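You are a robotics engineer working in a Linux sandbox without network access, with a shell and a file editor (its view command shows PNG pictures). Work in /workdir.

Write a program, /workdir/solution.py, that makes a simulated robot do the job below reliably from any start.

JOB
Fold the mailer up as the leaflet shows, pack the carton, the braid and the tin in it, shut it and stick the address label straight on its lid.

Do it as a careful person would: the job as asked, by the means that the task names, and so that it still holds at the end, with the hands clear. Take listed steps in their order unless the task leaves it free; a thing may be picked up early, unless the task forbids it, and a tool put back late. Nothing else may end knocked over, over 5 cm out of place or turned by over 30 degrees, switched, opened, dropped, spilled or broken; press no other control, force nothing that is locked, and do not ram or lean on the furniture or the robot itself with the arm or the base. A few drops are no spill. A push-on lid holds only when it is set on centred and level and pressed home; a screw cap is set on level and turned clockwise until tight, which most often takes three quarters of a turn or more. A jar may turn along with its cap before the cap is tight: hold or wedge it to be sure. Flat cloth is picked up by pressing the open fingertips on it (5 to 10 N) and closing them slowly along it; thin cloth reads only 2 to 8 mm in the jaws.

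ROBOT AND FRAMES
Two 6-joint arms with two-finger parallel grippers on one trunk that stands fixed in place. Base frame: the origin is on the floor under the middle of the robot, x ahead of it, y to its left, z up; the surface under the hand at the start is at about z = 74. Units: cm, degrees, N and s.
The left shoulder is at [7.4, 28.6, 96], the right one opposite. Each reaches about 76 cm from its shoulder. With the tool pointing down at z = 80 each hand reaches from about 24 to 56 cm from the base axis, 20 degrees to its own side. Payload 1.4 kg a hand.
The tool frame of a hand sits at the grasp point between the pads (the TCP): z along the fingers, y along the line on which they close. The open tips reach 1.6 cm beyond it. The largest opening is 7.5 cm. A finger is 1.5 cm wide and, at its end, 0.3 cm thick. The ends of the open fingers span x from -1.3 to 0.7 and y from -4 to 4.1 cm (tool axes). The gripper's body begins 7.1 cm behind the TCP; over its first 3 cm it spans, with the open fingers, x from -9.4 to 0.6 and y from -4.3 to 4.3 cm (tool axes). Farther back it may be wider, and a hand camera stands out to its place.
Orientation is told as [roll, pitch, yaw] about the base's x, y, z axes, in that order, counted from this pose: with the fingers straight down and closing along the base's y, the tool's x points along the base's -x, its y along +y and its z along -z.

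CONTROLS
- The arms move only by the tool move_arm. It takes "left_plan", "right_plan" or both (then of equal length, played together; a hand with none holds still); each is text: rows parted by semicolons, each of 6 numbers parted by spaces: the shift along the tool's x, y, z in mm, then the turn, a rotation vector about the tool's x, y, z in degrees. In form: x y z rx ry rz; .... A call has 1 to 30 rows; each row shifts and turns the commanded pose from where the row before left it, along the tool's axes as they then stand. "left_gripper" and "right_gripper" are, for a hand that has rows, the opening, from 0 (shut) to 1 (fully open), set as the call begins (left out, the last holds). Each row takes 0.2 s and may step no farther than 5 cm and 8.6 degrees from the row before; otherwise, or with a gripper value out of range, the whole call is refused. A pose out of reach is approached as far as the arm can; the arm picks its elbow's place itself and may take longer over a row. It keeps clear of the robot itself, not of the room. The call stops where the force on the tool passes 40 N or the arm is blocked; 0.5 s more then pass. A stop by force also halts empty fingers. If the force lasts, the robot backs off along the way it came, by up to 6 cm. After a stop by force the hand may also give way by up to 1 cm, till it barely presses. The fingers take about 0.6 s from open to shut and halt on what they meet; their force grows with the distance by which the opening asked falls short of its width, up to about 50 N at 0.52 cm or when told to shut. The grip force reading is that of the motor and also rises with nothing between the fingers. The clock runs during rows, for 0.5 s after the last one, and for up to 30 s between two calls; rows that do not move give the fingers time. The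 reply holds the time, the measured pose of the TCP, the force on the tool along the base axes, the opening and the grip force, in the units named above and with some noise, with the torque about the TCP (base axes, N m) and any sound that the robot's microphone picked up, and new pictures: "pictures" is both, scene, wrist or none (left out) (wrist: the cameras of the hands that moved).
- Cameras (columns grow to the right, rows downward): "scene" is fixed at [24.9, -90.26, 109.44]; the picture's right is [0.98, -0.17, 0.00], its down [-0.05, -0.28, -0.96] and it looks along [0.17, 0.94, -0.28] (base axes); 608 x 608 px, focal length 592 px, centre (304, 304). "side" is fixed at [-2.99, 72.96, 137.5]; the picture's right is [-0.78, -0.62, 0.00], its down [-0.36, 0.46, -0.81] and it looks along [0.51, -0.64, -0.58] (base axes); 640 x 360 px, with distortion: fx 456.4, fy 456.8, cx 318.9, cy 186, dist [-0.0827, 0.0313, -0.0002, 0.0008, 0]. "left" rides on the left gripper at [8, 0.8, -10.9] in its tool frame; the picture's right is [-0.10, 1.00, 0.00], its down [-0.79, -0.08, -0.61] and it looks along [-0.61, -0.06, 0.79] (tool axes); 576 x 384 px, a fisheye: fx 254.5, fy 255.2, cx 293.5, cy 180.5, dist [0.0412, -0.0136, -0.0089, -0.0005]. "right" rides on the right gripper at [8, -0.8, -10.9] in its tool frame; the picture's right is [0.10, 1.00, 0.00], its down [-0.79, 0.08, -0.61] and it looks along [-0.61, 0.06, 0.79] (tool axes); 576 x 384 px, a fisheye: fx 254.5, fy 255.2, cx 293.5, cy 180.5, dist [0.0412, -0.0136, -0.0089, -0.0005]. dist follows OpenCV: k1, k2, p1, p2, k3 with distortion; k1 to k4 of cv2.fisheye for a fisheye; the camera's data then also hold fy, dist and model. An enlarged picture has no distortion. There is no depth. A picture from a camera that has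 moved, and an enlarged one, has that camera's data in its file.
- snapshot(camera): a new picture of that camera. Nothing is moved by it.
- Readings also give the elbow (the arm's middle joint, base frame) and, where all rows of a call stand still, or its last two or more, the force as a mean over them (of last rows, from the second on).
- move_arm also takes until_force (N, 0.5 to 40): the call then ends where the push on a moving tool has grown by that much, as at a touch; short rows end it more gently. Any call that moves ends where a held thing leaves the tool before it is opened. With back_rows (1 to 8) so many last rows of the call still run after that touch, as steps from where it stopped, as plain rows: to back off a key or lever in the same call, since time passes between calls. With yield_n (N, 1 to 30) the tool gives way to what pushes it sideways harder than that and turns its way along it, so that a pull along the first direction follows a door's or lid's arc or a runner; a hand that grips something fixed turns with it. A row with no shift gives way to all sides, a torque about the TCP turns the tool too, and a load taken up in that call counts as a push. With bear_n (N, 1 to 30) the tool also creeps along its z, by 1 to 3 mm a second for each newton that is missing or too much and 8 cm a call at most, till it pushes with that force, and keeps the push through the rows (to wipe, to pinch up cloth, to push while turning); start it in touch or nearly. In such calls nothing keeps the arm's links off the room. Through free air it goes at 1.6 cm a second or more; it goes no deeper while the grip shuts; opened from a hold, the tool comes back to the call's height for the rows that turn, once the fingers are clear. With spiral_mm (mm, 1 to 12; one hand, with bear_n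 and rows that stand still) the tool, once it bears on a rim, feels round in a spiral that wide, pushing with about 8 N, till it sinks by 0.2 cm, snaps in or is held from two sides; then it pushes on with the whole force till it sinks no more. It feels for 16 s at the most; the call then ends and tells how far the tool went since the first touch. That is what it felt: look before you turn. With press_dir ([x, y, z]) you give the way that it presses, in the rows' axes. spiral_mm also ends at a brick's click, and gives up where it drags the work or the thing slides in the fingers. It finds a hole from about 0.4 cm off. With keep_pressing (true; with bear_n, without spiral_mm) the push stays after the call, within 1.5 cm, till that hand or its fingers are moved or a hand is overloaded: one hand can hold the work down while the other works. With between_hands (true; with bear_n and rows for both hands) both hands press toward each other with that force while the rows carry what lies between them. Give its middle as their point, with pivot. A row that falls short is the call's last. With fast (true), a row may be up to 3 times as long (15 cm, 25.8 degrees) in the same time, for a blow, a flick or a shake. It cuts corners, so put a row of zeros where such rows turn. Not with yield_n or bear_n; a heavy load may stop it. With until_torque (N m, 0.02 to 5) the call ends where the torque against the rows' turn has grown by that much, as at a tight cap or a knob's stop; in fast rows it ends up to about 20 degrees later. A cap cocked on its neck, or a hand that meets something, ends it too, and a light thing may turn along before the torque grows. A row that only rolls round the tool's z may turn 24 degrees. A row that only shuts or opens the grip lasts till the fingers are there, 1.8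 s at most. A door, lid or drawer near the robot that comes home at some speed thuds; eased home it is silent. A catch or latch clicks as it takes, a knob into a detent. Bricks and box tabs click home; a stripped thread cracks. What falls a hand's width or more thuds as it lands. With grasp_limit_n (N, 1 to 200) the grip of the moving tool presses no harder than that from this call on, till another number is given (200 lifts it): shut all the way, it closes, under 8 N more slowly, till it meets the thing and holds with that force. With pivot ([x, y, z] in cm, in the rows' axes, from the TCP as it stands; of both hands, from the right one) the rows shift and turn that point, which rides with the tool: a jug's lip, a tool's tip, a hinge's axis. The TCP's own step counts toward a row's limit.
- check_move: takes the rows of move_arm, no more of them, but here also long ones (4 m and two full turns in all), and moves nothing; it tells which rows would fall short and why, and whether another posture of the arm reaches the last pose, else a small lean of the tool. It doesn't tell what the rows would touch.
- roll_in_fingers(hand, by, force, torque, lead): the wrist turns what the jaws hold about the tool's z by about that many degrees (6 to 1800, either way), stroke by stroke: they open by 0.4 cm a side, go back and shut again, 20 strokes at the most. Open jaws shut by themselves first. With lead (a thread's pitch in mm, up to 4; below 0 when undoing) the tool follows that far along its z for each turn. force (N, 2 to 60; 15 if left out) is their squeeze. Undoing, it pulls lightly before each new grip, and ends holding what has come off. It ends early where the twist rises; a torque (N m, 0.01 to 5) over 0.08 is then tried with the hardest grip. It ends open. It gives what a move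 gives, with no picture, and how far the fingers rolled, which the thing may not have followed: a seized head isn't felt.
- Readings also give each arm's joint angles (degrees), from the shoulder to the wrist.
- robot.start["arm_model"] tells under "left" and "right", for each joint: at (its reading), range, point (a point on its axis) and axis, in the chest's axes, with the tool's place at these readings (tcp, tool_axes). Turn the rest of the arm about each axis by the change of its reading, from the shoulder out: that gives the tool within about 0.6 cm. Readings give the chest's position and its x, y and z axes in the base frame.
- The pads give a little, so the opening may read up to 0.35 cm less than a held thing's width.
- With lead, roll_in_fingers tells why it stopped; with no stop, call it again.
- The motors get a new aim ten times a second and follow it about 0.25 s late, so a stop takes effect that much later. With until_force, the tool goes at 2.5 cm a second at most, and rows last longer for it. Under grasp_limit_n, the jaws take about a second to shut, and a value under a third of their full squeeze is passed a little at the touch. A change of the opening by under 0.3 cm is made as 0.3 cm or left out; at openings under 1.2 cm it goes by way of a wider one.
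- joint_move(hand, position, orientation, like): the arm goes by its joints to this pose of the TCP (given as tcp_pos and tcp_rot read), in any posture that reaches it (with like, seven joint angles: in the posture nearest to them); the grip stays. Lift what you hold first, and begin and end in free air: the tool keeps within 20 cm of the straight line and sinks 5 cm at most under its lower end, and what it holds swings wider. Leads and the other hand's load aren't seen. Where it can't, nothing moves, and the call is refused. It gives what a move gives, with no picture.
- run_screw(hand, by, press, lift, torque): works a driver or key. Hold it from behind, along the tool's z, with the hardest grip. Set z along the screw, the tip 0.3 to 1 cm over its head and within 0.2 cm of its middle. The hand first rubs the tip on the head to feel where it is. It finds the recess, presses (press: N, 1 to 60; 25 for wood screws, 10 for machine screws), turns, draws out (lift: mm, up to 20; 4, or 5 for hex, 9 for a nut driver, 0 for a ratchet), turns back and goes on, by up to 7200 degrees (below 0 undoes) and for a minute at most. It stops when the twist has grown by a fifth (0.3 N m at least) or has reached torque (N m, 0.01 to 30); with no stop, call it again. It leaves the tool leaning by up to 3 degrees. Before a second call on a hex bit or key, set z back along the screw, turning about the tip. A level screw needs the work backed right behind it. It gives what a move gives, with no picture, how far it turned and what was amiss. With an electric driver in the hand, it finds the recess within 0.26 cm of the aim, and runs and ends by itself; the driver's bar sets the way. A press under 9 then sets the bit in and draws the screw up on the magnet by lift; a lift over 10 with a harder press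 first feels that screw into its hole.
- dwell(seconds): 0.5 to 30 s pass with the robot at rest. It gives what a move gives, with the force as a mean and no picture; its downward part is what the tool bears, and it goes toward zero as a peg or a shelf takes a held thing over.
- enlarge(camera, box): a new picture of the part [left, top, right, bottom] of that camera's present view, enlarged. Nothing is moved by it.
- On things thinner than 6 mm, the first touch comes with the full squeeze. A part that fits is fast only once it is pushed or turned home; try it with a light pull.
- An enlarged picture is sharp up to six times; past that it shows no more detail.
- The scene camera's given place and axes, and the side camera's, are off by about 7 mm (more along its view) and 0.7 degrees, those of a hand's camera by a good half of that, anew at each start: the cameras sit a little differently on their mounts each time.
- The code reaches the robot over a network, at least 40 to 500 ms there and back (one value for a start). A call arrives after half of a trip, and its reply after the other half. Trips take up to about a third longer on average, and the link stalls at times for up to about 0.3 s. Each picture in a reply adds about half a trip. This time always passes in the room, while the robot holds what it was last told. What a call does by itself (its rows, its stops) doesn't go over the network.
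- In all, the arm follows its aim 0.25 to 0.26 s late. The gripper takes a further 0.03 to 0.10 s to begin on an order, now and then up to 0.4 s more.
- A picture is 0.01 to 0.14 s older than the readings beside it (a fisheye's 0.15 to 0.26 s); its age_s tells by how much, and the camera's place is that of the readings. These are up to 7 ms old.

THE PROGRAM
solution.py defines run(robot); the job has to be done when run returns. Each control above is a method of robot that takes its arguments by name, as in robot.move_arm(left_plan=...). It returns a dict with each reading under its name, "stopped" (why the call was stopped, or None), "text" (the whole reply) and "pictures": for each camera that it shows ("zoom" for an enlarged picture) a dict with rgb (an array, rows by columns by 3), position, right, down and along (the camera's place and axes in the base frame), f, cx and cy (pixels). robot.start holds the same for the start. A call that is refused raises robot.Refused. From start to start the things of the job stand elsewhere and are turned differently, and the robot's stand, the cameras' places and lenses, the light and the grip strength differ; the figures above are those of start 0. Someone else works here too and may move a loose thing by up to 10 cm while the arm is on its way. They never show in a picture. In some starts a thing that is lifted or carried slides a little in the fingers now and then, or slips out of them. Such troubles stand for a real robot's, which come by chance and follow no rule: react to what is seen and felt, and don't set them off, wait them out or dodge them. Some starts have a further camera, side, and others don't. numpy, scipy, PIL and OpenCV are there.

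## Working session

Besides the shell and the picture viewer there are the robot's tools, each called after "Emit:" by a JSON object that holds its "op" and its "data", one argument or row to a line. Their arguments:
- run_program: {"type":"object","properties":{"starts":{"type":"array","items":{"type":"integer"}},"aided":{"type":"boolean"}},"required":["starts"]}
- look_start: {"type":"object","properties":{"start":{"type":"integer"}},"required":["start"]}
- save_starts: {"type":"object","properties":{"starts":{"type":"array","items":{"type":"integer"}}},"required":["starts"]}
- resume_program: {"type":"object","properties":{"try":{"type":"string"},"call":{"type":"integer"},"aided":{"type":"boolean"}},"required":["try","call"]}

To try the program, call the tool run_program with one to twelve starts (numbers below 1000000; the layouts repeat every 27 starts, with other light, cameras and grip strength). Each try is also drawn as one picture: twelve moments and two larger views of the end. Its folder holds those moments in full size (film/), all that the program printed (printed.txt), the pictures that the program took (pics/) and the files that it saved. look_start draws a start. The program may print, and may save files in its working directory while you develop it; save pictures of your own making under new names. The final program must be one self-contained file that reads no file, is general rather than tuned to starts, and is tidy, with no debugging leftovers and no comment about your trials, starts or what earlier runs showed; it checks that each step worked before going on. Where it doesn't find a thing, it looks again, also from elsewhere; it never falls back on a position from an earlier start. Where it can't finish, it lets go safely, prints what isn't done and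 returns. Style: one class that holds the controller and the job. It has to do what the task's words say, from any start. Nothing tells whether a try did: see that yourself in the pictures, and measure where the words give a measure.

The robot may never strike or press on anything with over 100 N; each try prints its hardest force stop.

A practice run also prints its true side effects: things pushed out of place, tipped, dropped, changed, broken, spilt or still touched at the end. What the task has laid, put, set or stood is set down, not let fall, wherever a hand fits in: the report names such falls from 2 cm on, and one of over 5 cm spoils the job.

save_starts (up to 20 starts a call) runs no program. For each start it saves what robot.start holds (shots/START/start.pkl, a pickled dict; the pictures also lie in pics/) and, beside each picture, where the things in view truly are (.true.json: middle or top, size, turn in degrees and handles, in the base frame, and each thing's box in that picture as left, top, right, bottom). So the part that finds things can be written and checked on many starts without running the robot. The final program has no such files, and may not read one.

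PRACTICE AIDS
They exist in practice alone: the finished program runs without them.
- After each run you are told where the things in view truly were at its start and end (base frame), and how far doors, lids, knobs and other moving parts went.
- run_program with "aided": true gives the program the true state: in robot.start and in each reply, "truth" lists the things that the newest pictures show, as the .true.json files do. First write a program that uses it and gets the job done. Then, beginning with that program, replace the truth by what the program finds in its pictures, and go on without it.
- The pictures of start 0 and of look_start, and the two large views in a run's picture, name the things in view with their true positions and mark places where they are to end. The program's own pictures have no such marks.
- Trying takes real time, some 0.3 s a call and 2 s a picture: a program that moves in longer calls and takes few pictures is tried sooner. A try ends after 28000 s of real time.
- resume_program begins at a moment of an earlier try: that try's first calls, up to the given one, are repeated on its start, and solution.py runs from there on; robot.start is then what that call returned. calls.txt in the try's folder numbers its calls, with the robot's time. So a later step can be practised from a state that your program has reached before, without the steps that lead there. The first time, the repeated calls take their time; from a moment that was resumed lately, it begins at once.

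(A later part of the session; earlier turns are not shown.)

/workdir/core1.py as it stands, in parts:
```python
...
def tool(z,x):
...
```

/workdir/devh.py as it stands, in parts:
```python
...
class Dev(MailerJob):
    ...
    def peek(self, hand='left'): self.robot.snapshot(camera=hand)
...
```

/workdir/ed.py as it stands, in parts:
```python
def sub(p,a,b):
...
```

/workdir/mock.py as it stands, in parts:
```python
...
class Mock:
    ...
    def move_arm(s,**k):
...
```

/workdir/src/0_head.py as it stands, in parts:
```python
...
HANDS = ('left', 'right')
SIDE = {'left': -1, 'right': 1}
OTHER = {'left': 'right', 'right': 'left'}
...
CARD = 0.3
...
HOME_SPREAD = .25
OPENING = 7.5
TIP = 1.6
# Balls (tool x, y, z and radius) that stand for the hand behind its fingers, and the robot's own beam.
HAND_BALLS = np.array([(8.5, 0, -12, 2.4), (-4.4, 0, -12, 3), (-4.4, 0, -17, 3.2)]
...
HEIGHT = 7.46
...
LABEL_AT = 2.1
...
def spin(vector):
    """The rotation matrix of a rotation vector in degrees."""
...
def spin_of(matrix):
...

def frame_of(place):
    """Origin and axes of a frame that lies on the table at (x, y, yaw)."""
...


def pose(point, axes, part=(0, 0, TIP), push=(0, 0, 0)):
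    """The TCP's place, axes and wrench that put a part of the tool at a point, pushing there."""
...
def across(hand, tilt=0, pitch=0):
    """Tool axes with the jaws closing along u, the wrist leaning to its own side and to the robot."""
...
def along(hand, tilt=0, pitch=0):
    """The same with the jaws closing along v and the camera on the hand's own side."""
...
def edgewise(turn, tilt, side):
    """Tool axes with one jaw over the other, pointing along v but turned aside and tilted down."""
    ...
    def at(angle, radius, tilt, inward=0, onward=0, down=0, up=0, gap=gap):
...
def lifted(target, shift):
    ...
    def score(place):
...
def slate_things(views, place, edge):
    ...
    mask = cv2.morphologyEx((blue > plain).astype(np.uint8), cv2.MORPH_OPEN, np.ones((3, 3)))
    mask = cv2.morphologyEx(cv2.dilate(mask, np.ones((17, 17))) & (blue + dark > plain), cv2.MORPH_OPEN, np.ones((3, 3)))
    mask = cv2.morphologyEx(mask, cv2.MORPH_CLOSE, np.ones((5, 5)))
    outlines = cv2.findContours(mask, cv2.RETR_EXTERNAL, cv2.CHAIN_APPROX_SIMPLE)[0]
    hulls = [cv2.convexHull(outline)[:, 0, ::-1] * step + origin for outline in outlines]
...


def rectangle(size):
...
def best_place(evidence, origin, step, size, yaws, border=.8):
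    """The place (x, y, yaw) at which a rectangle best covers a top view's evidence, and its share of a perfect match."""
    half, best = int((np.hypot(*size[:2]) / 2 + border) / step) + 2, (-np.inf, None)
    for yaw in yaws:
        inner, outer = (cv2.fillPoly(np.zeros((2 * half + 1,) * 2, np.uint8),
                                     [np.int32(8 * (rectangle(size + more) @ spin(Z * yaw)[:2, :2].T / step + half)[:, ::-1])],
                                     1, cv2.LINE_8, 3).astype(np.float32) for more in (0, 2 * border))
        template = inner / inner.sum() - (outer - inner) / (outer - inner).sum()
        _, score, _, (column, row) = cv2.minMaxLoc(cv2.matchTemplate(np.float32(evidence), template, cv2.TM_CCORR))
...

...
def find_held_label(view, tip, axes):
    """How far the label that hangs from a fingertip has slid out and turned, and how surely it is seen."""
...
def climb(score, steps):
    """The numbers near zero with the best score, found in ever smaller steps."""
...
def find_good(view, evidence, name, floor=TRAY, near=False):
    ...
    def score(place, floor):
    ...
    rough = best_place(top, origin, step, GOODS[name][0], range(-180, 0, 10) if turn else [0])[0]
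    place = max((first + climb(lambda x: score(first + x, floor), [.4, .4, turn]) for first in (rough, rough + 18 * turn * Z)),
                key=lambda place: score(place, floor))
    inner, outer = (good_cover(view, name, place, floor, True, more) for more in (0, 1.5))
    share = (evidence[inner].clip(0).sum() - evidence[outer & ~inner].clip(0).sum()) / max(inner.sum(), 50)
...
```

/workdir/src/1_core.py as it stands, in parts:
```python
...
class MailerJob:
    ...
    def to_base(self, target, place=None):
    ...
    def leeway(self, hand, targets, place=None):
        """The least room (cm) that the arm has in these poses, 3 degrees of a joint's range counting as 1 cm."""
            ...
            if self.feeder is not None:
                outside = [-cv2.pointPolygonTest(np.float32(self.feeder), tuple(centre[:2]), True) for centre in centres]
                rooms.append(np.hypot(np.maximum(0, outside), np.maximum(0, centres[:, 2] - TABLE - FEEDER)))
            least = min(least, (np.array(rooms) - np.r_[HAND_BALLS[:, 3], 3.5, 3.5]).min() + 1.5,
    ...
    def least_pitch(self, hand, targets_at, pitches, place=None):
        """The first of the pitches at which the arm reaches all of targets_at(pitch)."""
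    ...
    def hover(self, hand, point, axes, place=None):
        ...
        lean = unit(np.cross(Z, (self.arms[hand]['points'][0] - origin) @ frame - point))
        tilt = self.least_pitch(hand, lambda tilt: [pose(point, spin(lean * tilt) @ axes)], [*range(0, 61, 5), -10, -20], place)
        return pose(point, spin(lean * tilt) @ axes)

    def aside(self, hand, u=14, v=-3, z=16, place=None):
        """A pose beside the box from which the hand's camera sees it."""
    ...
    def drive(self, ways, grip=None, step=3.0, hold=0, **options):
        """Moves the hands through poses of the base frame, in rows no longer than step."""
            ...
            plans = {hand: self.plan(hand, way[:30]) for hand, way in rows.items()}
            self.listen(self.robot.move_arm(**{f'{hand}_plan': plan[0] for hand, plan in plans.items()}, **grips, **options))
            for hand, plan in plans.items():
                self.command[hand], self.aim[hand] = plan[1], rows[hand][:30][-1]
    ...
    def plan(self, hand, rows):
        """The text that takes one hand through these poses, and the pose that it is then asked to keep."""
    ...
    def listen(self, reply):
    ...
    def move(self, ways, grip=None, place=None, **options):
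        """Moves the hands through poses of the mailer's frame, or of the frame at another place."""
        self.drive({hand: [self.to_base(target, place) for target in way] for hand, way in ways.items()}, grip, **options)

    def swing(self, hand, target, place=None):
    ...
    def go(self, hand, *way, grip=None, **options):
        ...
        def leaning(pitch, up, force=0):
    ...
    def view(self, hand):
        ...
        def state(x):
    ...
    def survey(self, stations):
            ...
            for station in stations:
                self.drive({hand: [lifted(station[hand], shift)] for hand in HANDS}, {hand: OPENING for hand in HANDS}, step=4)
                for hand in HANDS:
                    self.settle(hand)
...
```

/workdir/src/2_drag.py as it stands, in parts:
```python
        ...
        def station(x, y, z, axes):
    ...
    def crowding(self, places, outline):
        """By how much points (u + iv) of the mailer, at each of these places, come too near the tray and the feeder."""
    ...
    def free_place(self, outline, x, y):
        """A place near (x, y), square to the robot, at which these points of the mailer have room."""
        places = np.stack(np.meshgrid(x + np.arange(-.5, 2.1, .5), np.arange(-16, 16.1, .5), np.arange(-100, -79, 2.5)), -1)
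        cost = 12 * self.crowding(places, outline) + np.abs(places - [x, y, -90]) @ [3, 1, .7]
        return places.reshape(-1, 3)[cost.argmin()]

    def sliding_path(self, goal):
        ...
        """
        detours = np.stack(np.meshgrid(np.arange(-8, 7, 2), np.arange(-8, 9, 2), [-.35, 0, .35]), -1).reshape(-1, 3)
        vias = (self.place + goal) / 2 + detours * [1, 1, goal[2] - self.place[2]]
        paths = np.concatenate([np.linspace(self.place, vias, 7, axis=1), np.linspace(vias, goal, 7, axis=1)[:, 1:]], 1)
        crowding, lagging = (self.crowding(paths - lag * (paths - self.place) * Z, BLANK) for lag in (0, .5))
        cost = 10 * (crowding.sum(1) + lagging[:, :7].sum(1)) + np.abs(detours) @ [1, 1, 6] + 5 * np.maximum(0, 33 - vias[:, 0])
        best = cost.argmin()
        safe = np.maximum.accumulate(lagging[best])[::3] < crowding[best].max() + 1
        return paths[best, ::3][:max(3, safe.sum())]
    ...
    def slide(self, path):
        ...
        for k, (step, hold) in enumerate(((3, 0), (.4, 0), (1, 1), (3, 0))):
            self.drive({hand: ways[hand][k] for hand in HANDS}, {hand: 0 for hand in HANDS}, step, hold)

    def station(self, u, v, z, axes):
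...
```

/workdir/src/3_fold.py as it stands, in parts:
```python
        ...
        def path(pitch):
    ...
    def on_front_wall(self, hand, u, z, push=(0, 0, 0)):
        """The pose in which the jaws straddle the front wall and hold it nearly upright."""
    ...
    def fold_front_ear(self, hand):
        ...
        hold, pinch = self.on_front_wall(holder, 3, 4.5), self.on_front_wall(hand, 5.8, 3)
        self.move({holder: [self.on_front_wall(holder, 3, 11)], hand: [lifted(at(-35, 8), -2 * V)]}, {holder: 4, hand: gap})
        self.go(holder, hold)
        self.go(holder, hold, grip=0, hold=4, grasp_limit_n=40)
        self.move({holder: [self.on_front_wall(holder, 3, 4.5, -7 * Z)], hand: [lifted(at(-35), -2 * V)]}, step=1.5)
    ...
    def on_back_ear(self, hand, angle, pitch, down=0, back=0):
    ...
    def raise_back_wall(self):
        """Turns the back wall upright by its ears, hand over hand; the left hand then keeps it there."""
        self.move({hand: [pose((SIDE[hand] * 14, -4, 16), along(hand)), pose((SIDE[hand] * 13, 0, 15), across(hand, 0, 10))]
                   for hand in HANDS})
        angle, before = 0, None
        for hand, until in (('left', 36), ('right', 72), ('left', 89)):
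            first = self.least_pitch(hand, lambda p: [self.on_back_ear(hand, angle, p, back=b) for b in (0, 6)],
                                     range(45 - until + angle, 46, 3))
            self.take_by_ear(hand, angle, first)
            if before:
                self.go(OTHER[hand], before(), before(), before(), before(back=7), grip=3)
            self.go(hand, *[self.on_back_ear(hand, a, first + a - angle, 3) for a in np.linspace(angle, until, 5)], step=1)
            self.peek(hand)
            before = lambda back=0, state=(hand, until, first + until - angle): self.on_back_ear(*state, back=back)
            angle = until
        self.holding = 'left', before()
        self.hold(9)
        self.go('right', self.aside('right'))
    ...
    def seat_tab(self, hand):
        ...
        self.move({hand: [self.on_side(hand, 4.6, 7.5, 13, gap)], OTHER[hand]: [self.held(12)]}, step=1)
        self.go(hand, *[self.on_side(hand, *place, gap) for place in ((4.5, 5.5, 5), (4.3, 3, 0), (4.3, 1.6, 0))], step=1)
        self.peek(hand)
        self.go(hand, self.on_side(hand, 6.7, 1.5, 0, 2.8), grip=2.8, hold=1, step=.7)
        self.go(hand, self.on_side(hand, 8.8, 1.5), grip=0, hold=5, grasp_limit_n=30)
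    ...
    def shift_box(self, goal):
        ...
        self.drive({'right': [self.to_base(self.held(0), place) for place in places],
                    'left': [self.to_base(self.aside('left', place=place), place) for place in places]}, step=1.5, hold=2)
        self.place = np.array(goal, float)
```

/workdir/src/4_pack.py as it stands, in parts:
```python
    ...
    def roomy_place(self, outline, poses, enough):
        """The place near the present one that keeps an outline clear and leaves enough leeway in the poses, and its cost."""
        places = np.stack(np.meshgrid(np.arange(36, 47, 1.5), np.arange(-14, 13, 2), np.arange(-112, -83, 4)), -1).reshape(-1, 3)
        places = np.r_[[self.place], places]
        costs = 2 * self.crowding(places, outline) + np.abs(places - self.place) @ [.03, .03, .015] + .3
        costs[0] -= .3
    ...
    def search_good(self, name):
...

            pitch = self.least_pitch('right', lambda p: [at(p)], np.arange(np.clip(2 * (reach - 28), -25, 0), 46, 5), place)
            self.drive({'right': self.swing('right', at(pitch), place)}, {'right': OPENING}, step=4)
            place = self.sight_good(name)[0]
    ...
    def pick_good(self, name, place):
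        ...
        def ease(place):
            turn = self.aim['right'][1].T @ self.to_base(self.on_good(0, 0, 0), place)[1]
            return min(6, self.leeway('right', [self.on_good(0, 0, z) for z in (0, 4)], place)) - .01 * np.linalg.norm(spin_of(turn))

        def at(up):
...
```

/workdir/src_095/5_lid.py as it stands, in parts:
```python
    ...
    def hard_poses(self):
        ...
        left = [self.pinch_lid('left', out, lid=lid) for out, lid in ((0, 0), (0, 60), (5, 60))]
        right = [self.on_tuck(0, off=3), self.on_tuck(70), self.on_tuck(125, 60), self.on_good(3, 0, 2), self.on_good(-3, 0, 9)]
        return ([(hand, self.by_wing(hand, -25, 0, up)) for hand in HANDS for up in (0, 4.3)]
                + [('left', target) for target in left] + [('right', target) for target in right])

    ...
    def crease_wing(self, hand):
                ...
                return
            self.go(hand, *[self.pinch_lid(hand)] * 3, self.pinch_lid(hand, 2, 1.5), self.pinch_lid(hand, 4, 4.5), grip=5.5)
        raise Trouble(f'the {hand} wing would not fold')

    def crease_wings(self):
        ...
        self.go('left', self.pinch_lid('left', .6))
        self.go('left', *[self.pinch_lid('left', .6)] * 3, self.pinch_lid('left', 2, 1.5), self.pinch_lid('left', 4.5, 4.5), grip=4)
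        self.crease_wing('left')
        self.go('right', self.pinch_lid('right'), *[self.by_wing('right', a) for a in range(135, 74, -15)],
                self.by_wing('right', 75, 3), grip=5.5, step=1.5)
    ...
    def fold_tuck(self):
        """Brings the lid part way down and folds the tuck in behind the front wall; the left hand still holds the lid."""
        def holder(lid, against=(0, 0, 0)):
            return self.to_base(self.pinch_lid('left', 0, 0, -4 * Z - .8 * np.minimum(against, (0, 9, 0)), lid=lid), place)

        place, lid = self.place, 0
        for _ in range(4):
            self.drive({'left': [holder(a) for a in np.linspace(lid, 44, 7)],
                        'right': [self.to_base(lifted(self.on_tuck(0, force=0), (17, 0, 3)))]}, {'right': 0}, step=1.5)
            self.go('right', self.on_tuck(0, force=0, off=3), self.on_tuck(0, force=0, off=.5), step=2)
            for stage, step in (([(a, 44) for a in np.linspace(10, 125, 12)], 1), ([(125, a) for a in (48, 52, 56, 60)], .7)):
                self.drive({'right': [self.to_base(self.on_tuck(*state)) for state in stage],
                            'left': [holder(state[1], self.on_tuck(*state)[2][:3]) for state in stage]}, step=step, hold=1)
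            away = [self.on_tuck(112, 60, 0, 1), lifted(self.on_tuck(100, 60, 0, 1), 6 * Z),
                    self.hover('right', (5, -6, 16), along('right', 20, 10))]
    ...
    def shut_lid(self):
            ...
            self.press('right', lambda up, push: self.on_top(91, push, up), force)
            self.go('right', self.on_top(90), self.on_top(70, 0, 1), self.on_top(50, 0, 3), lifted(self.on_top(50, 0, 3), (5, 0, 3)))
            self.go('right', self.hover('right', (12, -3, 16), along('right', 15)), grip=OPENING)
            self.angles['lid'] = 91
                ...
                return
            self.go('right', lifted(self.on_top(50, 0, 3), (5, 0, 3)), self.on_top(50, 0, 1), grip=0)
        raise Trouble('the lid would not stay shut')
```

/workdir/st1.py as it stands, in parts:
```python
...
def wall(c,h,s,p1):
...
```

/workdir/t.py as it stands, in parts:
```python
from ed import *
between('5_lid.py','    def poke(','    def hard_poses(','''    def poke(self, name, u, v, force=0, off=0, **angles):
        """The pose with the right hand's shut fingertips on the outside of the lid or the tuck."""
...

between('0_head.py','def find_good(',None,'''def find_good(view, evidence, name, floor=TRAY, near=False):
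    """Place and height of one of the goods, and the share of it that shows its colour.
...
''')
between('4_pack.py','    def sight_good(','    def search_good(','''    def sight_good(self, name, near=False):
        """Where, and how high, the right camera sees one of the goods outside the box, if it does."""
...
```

```bash
cd /workdir; cat src/6_label.py src/7_job.py src/9_tail.py; cat b.sh; cat stages1.txt; cat sm2.sh
```

```text
    # ------------------------------------------------------------ the label

    def spot_label(self):
        """Looks at the feeder until the label is seen from straight in front of it; gives its place."""
        place, sure = np.r_[self.feeder.mean(0) - (4, 0), -90], False
        for up in (9, 5, 5, 12, 5, 5):
            def at(pitch):
                return pose((0, -3.2, FEEDER + up), across('left', 0, pitch))

            pitch = self.least_pitch('left', lambda p: [at(p)], range(0, 46, 5), place)
            self.drive({'left': self.swing('left', at(pitch), place)}, {'left': OPENING}, step=4)
            seen, share = find_label(self.view('left'), place, FEEDER)
            self.log('== label', seen, share)
            if share > .45:
                if sure and (np.abs(seen - place) < [1.5, 1.5, 6]).all():
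                    return seen
                place = seen
            sure = share > .45
        raise Trouble('the label was not found')

    @staticmethod
    def picking(turn, tilt, side):
        """Poses in the label's frame: before its free end, round it, pinching it, and peeling it off."""
        axes, low = edgewise(turn, tilt, side), np.array([0, -2.4, FEEDER + .1])
        back, tip = -unit(axes[:, 2] * [1, 1, 0]), np.array([0, -1.45 - 1.5 * cos(tilt), FEEDER + 1.5 * sin(tilt)])
        return [pose(point, axes) for point in (low + 4 * back + 5 * Z, low + 3.5 * back, low, tip, tip + 2 * Z, tip + 8 * Z)]

    @staticmethod
    def laying(turn, side, v=0):
        """Poses that set the label's far end on the lid, lower the rest and then back out from under it."""
        return [pose(np.add((LABEL_AT, v, HEIGHT + CARD / 2), point), edgewise(turn, 40, side))
                for point in ((0, -.95, 7.5), (0, -.95, 5.1), (0, -2.15, 3.3), (0, -2.65, 1.1), (0, -5.55, 1.3), (-6, -5.8, 7))]

    def plan_label(self, label):
        """The way of holding the label and the place for the box that leave the left arm most room."""
        room, plans = [u + 1j * v for u in range(-14, 15, 2) for v in range(-6, 7, 2)], []
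        for side, turn in ((-1, 0), (-1, 8), (-1, -15), (1, 0), (1, -15), (1, -30)):
            leeway, tilt = max((min(2.5, self.leeway('left', self.picking(turn, tilt, side)[1::2], label)), tilt) for tilt in (45, 38, 30))
            plans.append((2.5 - leeway + abs(turn) / 50 + side / 2, turn, tilt, side))
        best = np.inf,
        for cost, turn, tilt, side in sorted(plans):
            if cost < best[0]:
                poses = [self.laying(turn + askew, side)[k] for askew, k in ((5, 0), (-5, 0), (0, 4), (0, 5))]
                place, more = self.roomy_place(room, [('left', target) for target in poses], 2.5)
                best = min(best, (cost + more, turn, tilt, side, place), key=lambda plan: plan[0])
        self.log('== plan', best)
        return best[1:]

    def turn_box(self, goal):
        """Slides the shut box to a place between a fingertip of each hand."""
        def at(hand, out, up=0, force=0):
            return leaning(hand, pitches[hand], out, up, force)

        def leaning(hand, pitch, out=0, up=0, force=0):
            g = SIDE[hand]
            return pose((g * (OUTER + .35 + out), 0, 3 + up), across(hand, 25, pitch), push=-g * force * U)

        pitches = {hand: max(self.least_pitch(hand, lambda p: [leaning(hand, p), leaning(hand, p, 4, 8)], range(10, 51, 5), place)
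                             for place in (self.place, goal)) for hand in HANDS}
        self.move({hand: [at(hand, 4, 8), at(hand, 3, 3), at(hand, 1)] for hand in HANDS}, {hand: 0 for hand in HANDS})
        self.move({hand: [at(hand, 0), at(hand, 0, 0, 6)] for hand in HANDS}, step=.4, hold=1)
        self.drive({hand: [self.to_base(at(hand, 0, 0, 6), place) for place in np.linspace(self.place, goal, 5)]
                    for hand in HANDS}, step=1, hold=1)
        self.place = goal
        self.move({hand: [at(hand, 0), at(hand, 1.5), at(hand, 3, 3), at(hand, 4, 8), self.aside(hand)]
                   for hand in HANDS})

    def pick_label(self, label, turn, tilt, side):
        """Pinches the label's free end and peels it off the feeder."""
        above, before, around, pinch, *peeling = self.picking(turn, tilt, side)
        self.drive({'left': self.swing('left', above, label)}, {'left': 3})
        self.go('left', before, place=label, step=2)
        self.go('left', around, place=label, step=.7, hold=1)
        self.go('left', pinch, place=label, grip=0, hold=5, step=.4, grasp_limit_n=20)
        self.go('left', peeling[0], place=label, step=.5)
        self.go('left', peeling[1], place=label, step=1)

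    def dab(self, u, v, up=0, force=0):
        """The pose with the right hand's shut fingertips on the label."""
        return pose((u, v, HEIGHT + CARD / 2 + up), along('right', 40, -12), tip_for(30), -force * Z)

    def lay_label(self, turn, side):
        """Lays the held label on the lid from its far end on, and smooths it down; tells whether it was in the hand."""
        above = self.laying(turn, side)[0]
        self.go('right', self.hover('right', (12.5, 5.5, 15), along('right', 15)), grip=OPENING)
        self.drive({'left': self.swing('left', lifted(above, (-14, -2, 2))) + [self.to_base(above)]}, hold=1)
        tcp, tool, _ = self.where('left')
        (out, askew), share = find_held_label(self.view('right'), tcp + TIP * tool[:, 2], frame_of(self.place)[1] @ spin(-47 * U))
        self.log('== held', np.array([out, askew, share]))
        if share < .4:
            return False
        ways = (self.laying(turn - part * askew, side, -.7 * part * out) for part in (1, .7, .4) if share > .7)
        above, *lowering, out, away = next((way for way in ways if self.reaches('left', way)), self.laying(turn, side))
        beside = pose((13, 3, 12), along('right', 40))
        self.move({'left': [above], 'right': [beside]}, {'right': 0}, hold=1)
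        self.go('left', *lowering, step=.5)
        self.go('right', self.dab(LABEL_AT, 2.8, 3), self.dab(LABEL_AT, 2.8, 1))
        top, _ = self.press('right', lambda up, push: self.dab(LABEL_AT, 2.8, up, push), 9)
        self.go('left', lowering[-1], grip=1, hold=3)
        self.go('left', out, step=.4)
        self.go('right', self.dab(LABEL_AT, 2.8, top), self.dab(LABEL_AT, 2.8, top + 2), beside)
        self.go('left', away, step=2)
        self.drive({'left': self.swing('left', self.aside('left', 23))})
        self.go('right', self.dab(LABEL_AT, 2.8, top + 3))
        way = []
        for k, v in enumerate(np.linspace(3.6, -3.6, 10)):
            u = LABEL_AT + 1.5 * (-1) ** k
            way += [self.dab(u, v, top + up, push) for up, push in ((.8, 0), (0, 0), (0, 6), (0, 6), (0, 6), (0, 0), (.8, 0))]
        self.go('right', *way, step=.8)
        return True

    def stick_label(self):
        """Takes the label from the feeder and sticks it on the lid."""
        for _ in range(3):
            self.move({hand: [self.aside(hand)] for hand in HANDS}, {hand: OPENING for hand in HANDS})
            label = self.spot_label()
            turn, tilt, side, goal = self.plan_label(label)
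            if np.abs(goal - self.place).max() > .1:
                self.drive({'left': self.swing('left', self.aside('left'))})
                self.turn_box(goal)
                label = self.spot_label()
            self.pick_label(label, turn, tilt, side)
            self.look(['right'])
            if self.lay_label(turn, side):
                break
        else:
            raise Trouble('the label could not be picked up')
        self.go('right', self.dab(LABEL_AT, 0, 6), self.hover('right', (-3, -1, 15), along('right')), grip=OPENING)
        place, share = find_label(self.view('right'), self.place, HEIGHT + CARD / 2, 12)
        self.log('== stuck', place, share)
        self.go('right', self.hover('right', (14, -3, 17), along('right')))
        if share < .5 or abs(place[2] - self.place[2]) > 8:
            raise Trouble('the label is not seen straight on the lid')

    # ------------------------------------------------------------ the job

    def fold(self):
        """Folds the flat blank into an open box with both side walls locked."""
        self.crease_back_ear('right')
        self.crease_back_ear('left')
        self.stand_front_wall()
        self.crease_front_ear('left')
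        self.crease_front_ear('right')
        self.raise_back_wall()
        self.roll_side('right')
        self.lock_side('right')
        self.change_hands()
        self.roll_side('left')
        self.lock_side('left')

    def withdraw(self):
        """Puts down what is carried, opens both hands and lifts them clear."""
        for hand in HANDS:
            try:
                here = lifted(self.aim[hand], 0)
                if self.carrying and hand == 'right':
                    self.drive({hand: [lifted(here, Z * (TABLE + 2 - here[0][2]))]}, step=1, until_force=8)
            except Trouble:
                pass
            try:
                here, self.carrying = self.where(hand), None
                self.drive({hand: [here] * 3 + [raised_to(here, 16)]},
                           {hand: min(OPENING, self.gap(hand) + 1.5)}, step=2)
            except Trouble as trouble:
                print(f'The {hand} hand is not clear: {trouble}.')

    def run(self):
        steps = [('fold the mailer', (self.look_around, self.square_up, self.fold)),
                 ('pack the carton, the braid and the tin', (self.set_box_aside, self.pack)),
                 ('shut the lid', (self.crease_wings, self.fold_tuck, self.shut_lid)),
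                 ('stick the label on', (self.stick_label,))]
        for k, (_, parts) in enumerate(steps):
            try:
                for part in parts:
                    part()
            except (Trouble, self.robot.Refused) as trouble:
                print(f'Stopped because {trouble}. Not done:', '; '.join(name for name, _ in steps[k:]) + '.')
                self.withdraw()
                return
        print('The mailer is folded, packed, shut and labelled.')


def run(robot):
    MailerJob(robot).run()
#!/bin/bash
# ./b.sh "stage; stage(args)"  -> dev solution.py
cd /workdir; cat src/[0-8]_*.py devh.py exp.py > solution.py
python3 - "$1" >> solution.py <<'P'
import sys
print('def run(robot): stages(robot,%r)'%[('job.'+s.strip() if '(' in s else s.strip()) for s in sys.argv[1].split(';')])
P
python3 -c "import solution"
look_around; square_up; crease_back_ear('right'); crease_back_ear('left'); stand_front_wall; crease_front_ear('left'); crease_front_ear('right'); raise_back_wall; roll_side('right'); lock_side('right'); change_hands; roll_side('left'); lock_side('left'); set_box_aside; pack; crease_wings; fold_tuck; shut_lid; stick_label
#!/bin/bash
# shorter summary: stages without notes are dropped
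python3 /workdir/sm.py "$@" | sed -E 's/ (stand_front|raise_back|roll_[rl]|set_box_aside|wings)@[0-9]+ / /g; s/ (roll_[rl])@[0-9]+ / /g; s/\/0//g; s/,things \[[^]]*\] \[[^]]*\]//; s/(back_ear|front_ear)_([lr])@[0-9]+/\2/g; s/look_around@0://; s/tuck([0-9]+),tuck[0-9]+/t\1/g'
```

```bash
cd /workdir; export OMP_NUM_THREADS=1 OPENBLAS_NUM_THREADS=1; cp -r src src_pre_wrap; cat > /tmp/w.py <<'EOF'
import sys; sys.path.insert(0,'/workdir')
from ed import *
H='0_head.py'
sub(H,"""    mask = cv2.morphologyEx(cv2.dilate(mask, np.ones((17, 17))) & (blue + dark > plain), cv2.MORPH_OPEN, np.ones((3, 3)))
    mask = cv2.morphologyEx(mask, cv2.MORPH_CLOSE, np.ones((5, 5)))
""","""    mask = cv2.dilate(mask, np.ones((17, 17))) & (blue + dark > plain)
    mask = cv2.morphologyEx(cv2.morphologyEx(mask, cv2.MORPH_OPEN, np.ones((3, 3))), cv2.MORPH_CLOSE, np.ones((5, 5)))
""")
sub(H,'''"""The place (x, y, yaw) at which a rectangle best covers a top view's evidence, and its share of a perfect match."""
    half,''','''"""The place (x, y, yaw) at which a rectangle best covers a top view's evidence, and how well it does."""
    def drawn(size, yaw):
        corners = np.int32(8 * (rectangle(size) @ spin(Z * yaw)[:2, :2].T / step + half)[:, ::-1])
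        return cv2.fillPoly(np.zeros((2 * half + 1,) * 2, np.uint8), [corners], 1, cv2.LINE_8, 3).astype(np.float32)

    half,''')
sub(H,"""        inner, outer = (cv2.fillPoly(np.zeros((2 * half + 1,) * 2, np.uint8),
                                     [np.int32(8 * (rectangle(size + more) @ spin(Z * yaw)[:2, :2].T / step + half)[:, ::-1])],
                                     1, cv2.LINE_8, 3).astype(np.float32) for more in (0, 2 * border))
""","""        inner, outer = drawn(size, yaw), drawn(size + 2 * border, yaw)
""")
sub(H,"""    place = max((first + climb(lambda x: score(first + x, floor), [.4, .4, turn]) for first in (rough, rough + 18 * turn * Z)),
                key=lambda place: score(place, floor))
""","""    place = max((first + climb(lambda x: score(first + x, floor), [.4, .4, turn])
                 for first in (rough, rough + 18 * turn * Z)), key=lambda place: score(place, floor))
""")
C='1_core.py'
sub(C,"""                outside = [-cv2.pointPolygonTest(np.float32(self.feeder), tuple(centre[:2]), True) for centre in centres]
""","""                outside = [-cv2.pointPolygonTest(np.float32(self.feeder), (x, y), True) for x, y, _ in centres]
""")
sub(C,"""        tilt = self.least_pitch(hand, lambda tilt: [pose(point, spin(lean * tilt) @ axes)], [*range(0, 61, 5), -10, -20], place)
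""","""        tilt = self.least_pitch(hand, lambda tilt: [pose(point, spin(lean * tilt) @ axes)],
                                [*range(0, 61, 5), -10, -20], place)
""")
sub(C,"""            self.listen(self.robot.move_arm(**{f'{hand}_plan': plan[0] for hand, plan in plans.items()}, **grips, **options))
""","""            texts = {f'{hand}_plan': plan[0] for hand, plan in plans.items()}
            self.listen(self.robot.move_arm(**texts, **grips, **options))
""")
sub(C,"""        self.drive({hand: [self.to_base(target, place) for target in way] for hand, way in ways.items()}, grip, **options)
""","""        ways = {hand: [self.to_base(target, place) for target in way] for hand, way in ways.items()}
        self.drive(ways, grip, **options)
""")
sub(C,"""                self.drive({hand: [lifted(station[hand], shift)] for hand in HANDS}, {hand: OPENING for hand in HANDS}, step=4)
""","""                self.drive({hand: [lifted(station[hand], shift)] for hand in HANDS}, BOTH_OPEN, step=4)
""")
sub(H,"OPENING = 7.5\n","OPENING = 7.5\nBOTH_OPEN, BOTH_SHUT = dict.fromkeys(HANDS, OPENING), dict.fromkeys(HANDS, 0)\n")
D='2_drag.py'
sub(D,"""        places = np.stack(np.meshgrid(x + np.arange(-.5, 2.1, .5), np.arange(-16, 16.1, .5), np.arange(-100, -79, 2.5)), -1)
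        cost = 12 * self.crowding(places, outline) + np.abs(places - [x, y, -90]) @ [3, 1, .7]
        return places.reshape(-1, 3)[cost.argmin()]
""","""        places = grid(x + np.arange(-.5, 2.1, .5), np.arange(-16, 16.1, .5), np.arange(-100, -79, 2.5))
        cost = 12 * self.crowding(places, outline) + np.abs(places - [x, y, -90]) @ [3, 1, .7]
        return places[cost.argmin()]
""")
sub(D,"""        detours = np.stack(np.meshgrid(np.arange(-8, 7, 2), np.arange(-8, 9, 2), [-.35, 0, .35]), -1).reshape(-1, 3)
""","""        detours = grid(np.arange(-8, 7, 2), np.arange(-8, 9, 2), [-.35, 0, .35])
""")
sub(D,"""        cost = 10 * (crowding.sum(1) + lagging[:, :7].sum(1)) + np.abs(detours) @ [1, 1, 6] + 5 * np.maximum(0, 33 - vias[:, 0])
        best = cost.argmin()
""","""        cost = 10 * (crowding.sum(1) + lagging[:, :7].sum(1)) + 5 * np.maximum(0, 33 - vias[:, 0])
        best = (cost + np.abs(detours) @ [1, 1, 6]).argmin()
""")
sub(D,"{hand: 0 for hand in HANDS}, step, hold)","BOTH_SHUT, step, hold)")
sub(H,'''def frame_of(place):''','''def grid(*values):
    """All combinations of these values, one in each row."""
    return np.stack(np.meshgrid(*values), -1).reshape(-1, len(values))


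def frame_of(place):''')
F='3_fold.py'
sub(F,"""        self.move({holder: [self.on_front_wall(holder, 3, 11)], hand: [lifted(at(-35, 8), -2 * V)]}, {holder: 4, hand: gap})
""","""        self.move({holder: [self.on_front_wall(holder, 3, 11)], hand: [lifted(at(-35, 8), -2 * V)]},
                  {holder: 4, hand: gap})
""")
sub(F,"""        self.move({hand: [pose((SIDE[hand] * 14, -4, 16), along(hand)), pose((SIDE[hand] * 13, 0, 15), across(hand, 0, 10))]
                   for hand in HANDS})
        angle, before = 0, None
        for hand, until in (('left', 36), ('right', 72), ('left', 89)):
            first = self.least_pitch(hand, lambda p: [self.on_back_ear(hand, angle, p, back=b) for b in (0, 6)],
                                     range(45 - until + angle, 46, 3))
            self.take_by_ear(hand, angle, first)
            if before:
                self.go(OTHER[hand], before(), before(), before(), before(back=7), grip=3)
            self.go(hand, *[self.on_back_ear(hand, a, first + a - angle, 3) for a in np.linspace(angle, until, 5)], step=1)
            self.peek(hand)
            before = lambda back=0, state=(hand, until, first + until - angle): self.on_back_ear(*state, back=back)
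            angle = until
        self.holding = 'left', before()
""","""        self.move({hand: [pose((g * 14, -4, 16), along(hand)), pose((g * 13, 0, 15), across(hand, 0, 10))]
                   for hand, g in SIDE.items()})
        angle, last = 0, None
        for hand, until in (('left', 36), ('right', 72), ('left', 89)):
            first = self.least_pitch(hand, lambda p: [self.on_back_ear(hand, angle, p, back=b) for b in (0, 6)],
                                     range(45 - until + angle, 46, 3))
            self.take_by_ear(hand, angle, first)
            if last:
                self.go(OTHER[hand], *[self.on_back_ear(*last, back=back) for back in (0, 0, 0, 7)], grip=3)
            self.go(hand, *[self.on_back_ear(hand, a, first + a - angle, 3) for a in np.linspace(angle, until, 5)],
                    step=1)
            self.peek(hand)
            angle, last = until, (hand, until, first + until - angle)
        self.holding = 'left', self.on_back_ear(*last)
""")
sub(F,"""        self.go(hand, *[self.on_side(hand, *place, gap) for place in ((4.5, 5.5, 5), (4.3, 3, 0), (4.3, 1.6, 0))], step=1)
""","""        self.go(hand, *[self.on_side(hand, *place, gap) for place in ((4.5, 5.5, 5), (4.3, 3, 0), (4.3, 1.6, 0))],
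                step=1)
""")
sub(F,"""                    'left': [self.to_base(self.aside('left', place=place), place) for place in places]}, step=1.5, hold=2)
""","""                    'left': [self.to_base(self.aside('left', place=place), place) for place in places]},
                   step=1.5, hold=2)
""")
P='4_pack.py'
sub(P,'''"""The place near the present one that keeps an outline clear and leaves enough leeway in the poses, and its cost."""
        places = np.stack(np.meshgrid(np.arange(36, 47, 1.5), np.arange(-14, 13, 2), np.arange(-112, -83, 4)), -1).reshape(-1, 3)
        places = np.r_[[self.place], places]
''','''"""A place nearby that keeps an outline clear and leaves enough leeway in the poses, and its cost."""
        places = np.r_[[self.place], grid(np.arange(36, 47, 1.5), np.arange(-14, 13, 2), np.arange(-112, -83, 4))]
''')
sub(P,"""            pitch = self.least_pitch('right', lambda p: [at(p)], np.arange(np.clip(2 * (reach - 28), -25, 0), 46, 5), place)
""","""            pitches = np.arange(np.clip(2 * (reach - 28), -25, 0), 46, 5)
            pitch = self.least_pitch('right', lambda p: [at(p)], pitches, place)
""")
sub(P,"""            turn = self.aim['right'][1].T @ self.to_base(self.on_good(0, 0, 0), place)[1]
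            return min(6, self.leeway('right', [self.on_good(0, 0, z) for z in (0, 4)], place)) - .01 * np.linalg.norm(spin_of(turn))
""","""            turn = np.linalg.norm(spin_of(self.aim['right'][1].T @ self.to_base(self.on_good(0, 0, 0), place)[1]))
            return min(6, self.leeway('right', [self.on_good(0, 0, z) for z in (0, 4)], place)) - .01 * turn
""")
L='5_lid.py'
sub(L,"""        right = [self.on_tuck(0, off=3), self.on_tuck(70), self.on_tuck(125, 60), self.on_good(3, 0, 2), self.on_good(-3, 0, 9)]
""","""        right = [self.on_tuck(0, off=3), self.on_tuck(70), self.on_tuck(125, 60),
                 self.on_good(3, 0, 2), self.on_good(-3, 0, 9)]
""")
sub(L,"""            self.go(hand, *[self.pinch_lid(hand)] * 3, self.pinch_lid(hand, 2, 1.5), self.pinch_lid(hand, 4, 4.5), grip=5.5)
""","""            self.go(hand, *[self.pinch_lid(hand)] * 3, self.pinch_lid(hand, 2, 1.5), self.pinch_lid(hand, 4, 4.5),
                    grip=5.5)
""")
sub(L,"""        self.go('left', *[self.pinch_lid('left', .6)] * 3, self.pinch_lid('left', 2, 1.5), self.pinch_lid('left', 4.5, 4.5), grip=4)
""","""        self.go('left', *[self.pinch_lid('left', .6)] * 3, self.pinch_lid('left', 2, 1.5),
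                self.pinch_lid('left', 4.5, 4.5), grip=4)
""")
sub(L,'''"""Brings the lid part way down and folds the tuck in behind the front wall; the left hand still holds the lid."""
        def holder(lid, against=(0, 0, 0)):
            return self.to_base(self.pinch_lid('left', 0, 0, -4 * Z - .8 * np.minimum(against, (0, 9, 0)), lid=lid), place)
''','''"""The left hand brings the lid part way down, and the right one folds the tuck in behind the front wall."""
        def holder(lid, against=(0, 0, 0)):
            push = -4 * Z - .8 * np.minimum(against, (0, 9, 0))
            return self.to_base(self.pinch_lid('left', 0, 0, push, lid=lid), place)
''')
sub(L,"""            for stage, step in (([(a, 44) for a in np.linspace(10, 125, 12)], 1), ([(125, a) for a in (48, 52, 56, 60)], .7)):
                self.drive({'right': [self.to_base(self.on_tuck(*state)) for state in stage],
                            'left': [holder(state[1], self.on_tuck(*state)[2][:3]) for state in stage]}, step=step, hold=1)
""","""            for stage, step in ((folding, 1), (entering, .7)):
                self.drive({'right': [self.to_base(self.on_tuck(*state)) for state in stage],
                            'left': [holder(state[1], self.on_tuck(*state)[2][:3]) for state in stage]},
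                           step=step, hold=1)
""")
sub(L,"""        place, lid = self.place, 0
""","""        place, lid = self.place, 0
        folding, entering = [(a, 44) for a in np.linspace(10, 125, 12)], [(125, a) for a in (48, 52, 56, 60)]
""")
sub(L,"""            self.go('right', self.on_top(90), self.on_top(70, 0, 1), self.on_top(50, 0, 3), lifted(self.on_top(50, 0, 3), (5, 0, 3)))
""","""            clear = lifted(self.on_top(50, 0, 3), (5, 0, 3))
            self.go('right', self.on_top(90), self.on_top(70, 0, 1), self.on_top(50, 0, 3), clear)
""")
sub(L,"self.go('right', lifted(self.on_top(50, 0, 3), (5, 0, 3)), self.on_top(50, 0, 1), grip=0)","self.go('right', clear, self.on_top(50, 0, 1), grip=0)")
B='6_label.py'
sub(B,"""        return [pose(point, axes) for point in (low + 4 * back + 5 * Z, low + 3.5 * back, low, tip, tip + 2 * Z, tip + 8 * Z)]
""","""        points = low + 4 * back + 5 * Z, low + 3.5 * back, low, tip, tip + 2 * Z, tip + 8 * Z
        return [pose(point, axes) for point in points]
""")
sub(B,"""        return [pose(np.add((LABEL_AT, v, HEIGHT + CARD / 2), point), edgewise(turn, 40, side))
                for point in ((0, -.95, 7.5), (0, -.95, 5.1), (0, -2.15, 3.3), (0, -2.65, 1.1), (0, -5.55, 1.3), (-6, -5.8, 7))]
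""","""        points = (0, -.95, 7.5), (0, -.95, 5.1), (0, -2.15, 3.3), (0, -2.65, 1.1), (0, -5.55, 1.3), (-6, -5.8, 7)
        return [pose(np.add((LABEL_AT, v, HEIGHT + CARD / 2), point), edgewise(turn, 40, side)) for point in points]
""")
sub(B,"""            leeway, tilt = max((min(2.5, self.leeway('left', self.picking(turn, tilt, side)[1::2], label)), tilt) for tilt in (45, 38, 30))
""","""            leeway, tilt = max((min(2.5, self.leeway('left', self.picking(turn, tilt, side)[1::2], label)), tilt)
                               for tilt in (45, 38, 30))
""")
sub(B,"""        pitches = {hand: max(self.least_pitch(hand, lambda p: [leaning(hand, p), leaning(hand, p, 4, 8)], range(10, 51, 5), place)
                             for place in (self.place, goal)) for hand in HANDS}
        self.move({hand: [at(hand, 4, 8), at(hand, 3, 3), at(hand, 1)] for hand in HANDS}, {hand: 0 for hand in HANDS})
""","""        pitches = {hand: max(self.least_pitch(hand, lambda p: [leaning(hand, p), leaning(hand, p, 4, 8)],
                                              range(10, 51, 5), place) for place in (self.place, goal))
                   for hand in HANDS}
        self.move({hand: [at(hand, 4, 8), at(hand, 3, 3), at(hand, 1)] for hand in HANDS}, BOTH_SHUT)
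""")
sub(B,"""        (out, askew), share = find_held_label(self.view('right'), tcp + TIP * tool[:, 2], frame_of(self.place)[1] @ spin(-47 * U))
""","""        hanging = frame_of(self.place)[1] @ spin(-47 * U)
        (out, askew), share = find_held_label(self.view('right'), tcp + TIP * tool[:, 2], hanging)
""")
sub(B,"""            way += [self.dab(u, v, top + up, push) for up, push in ((.8, 0), (0, 0), (0, 6), (0, 6), (0, 6), (0, 0), (.8, 0))]
""","""            way += [self.dab(u, v, top + up, push) for up, push in [(.8, 0), (0, 0), *[(0, 6)] * 3, (0, 0), (.8, 0)]]
""")
sub(B,"{hand: OPENING for hand in HANDS})","BOTH_OPEN)")
EOF
python3 /tmp/w.py; awk 'length>120 {print FILENAME": "FNR": "length}' src/*.py; ./final.sh; ./b.sh "$(cat stages1.txt)"
```

```text
1875 solution.py
```

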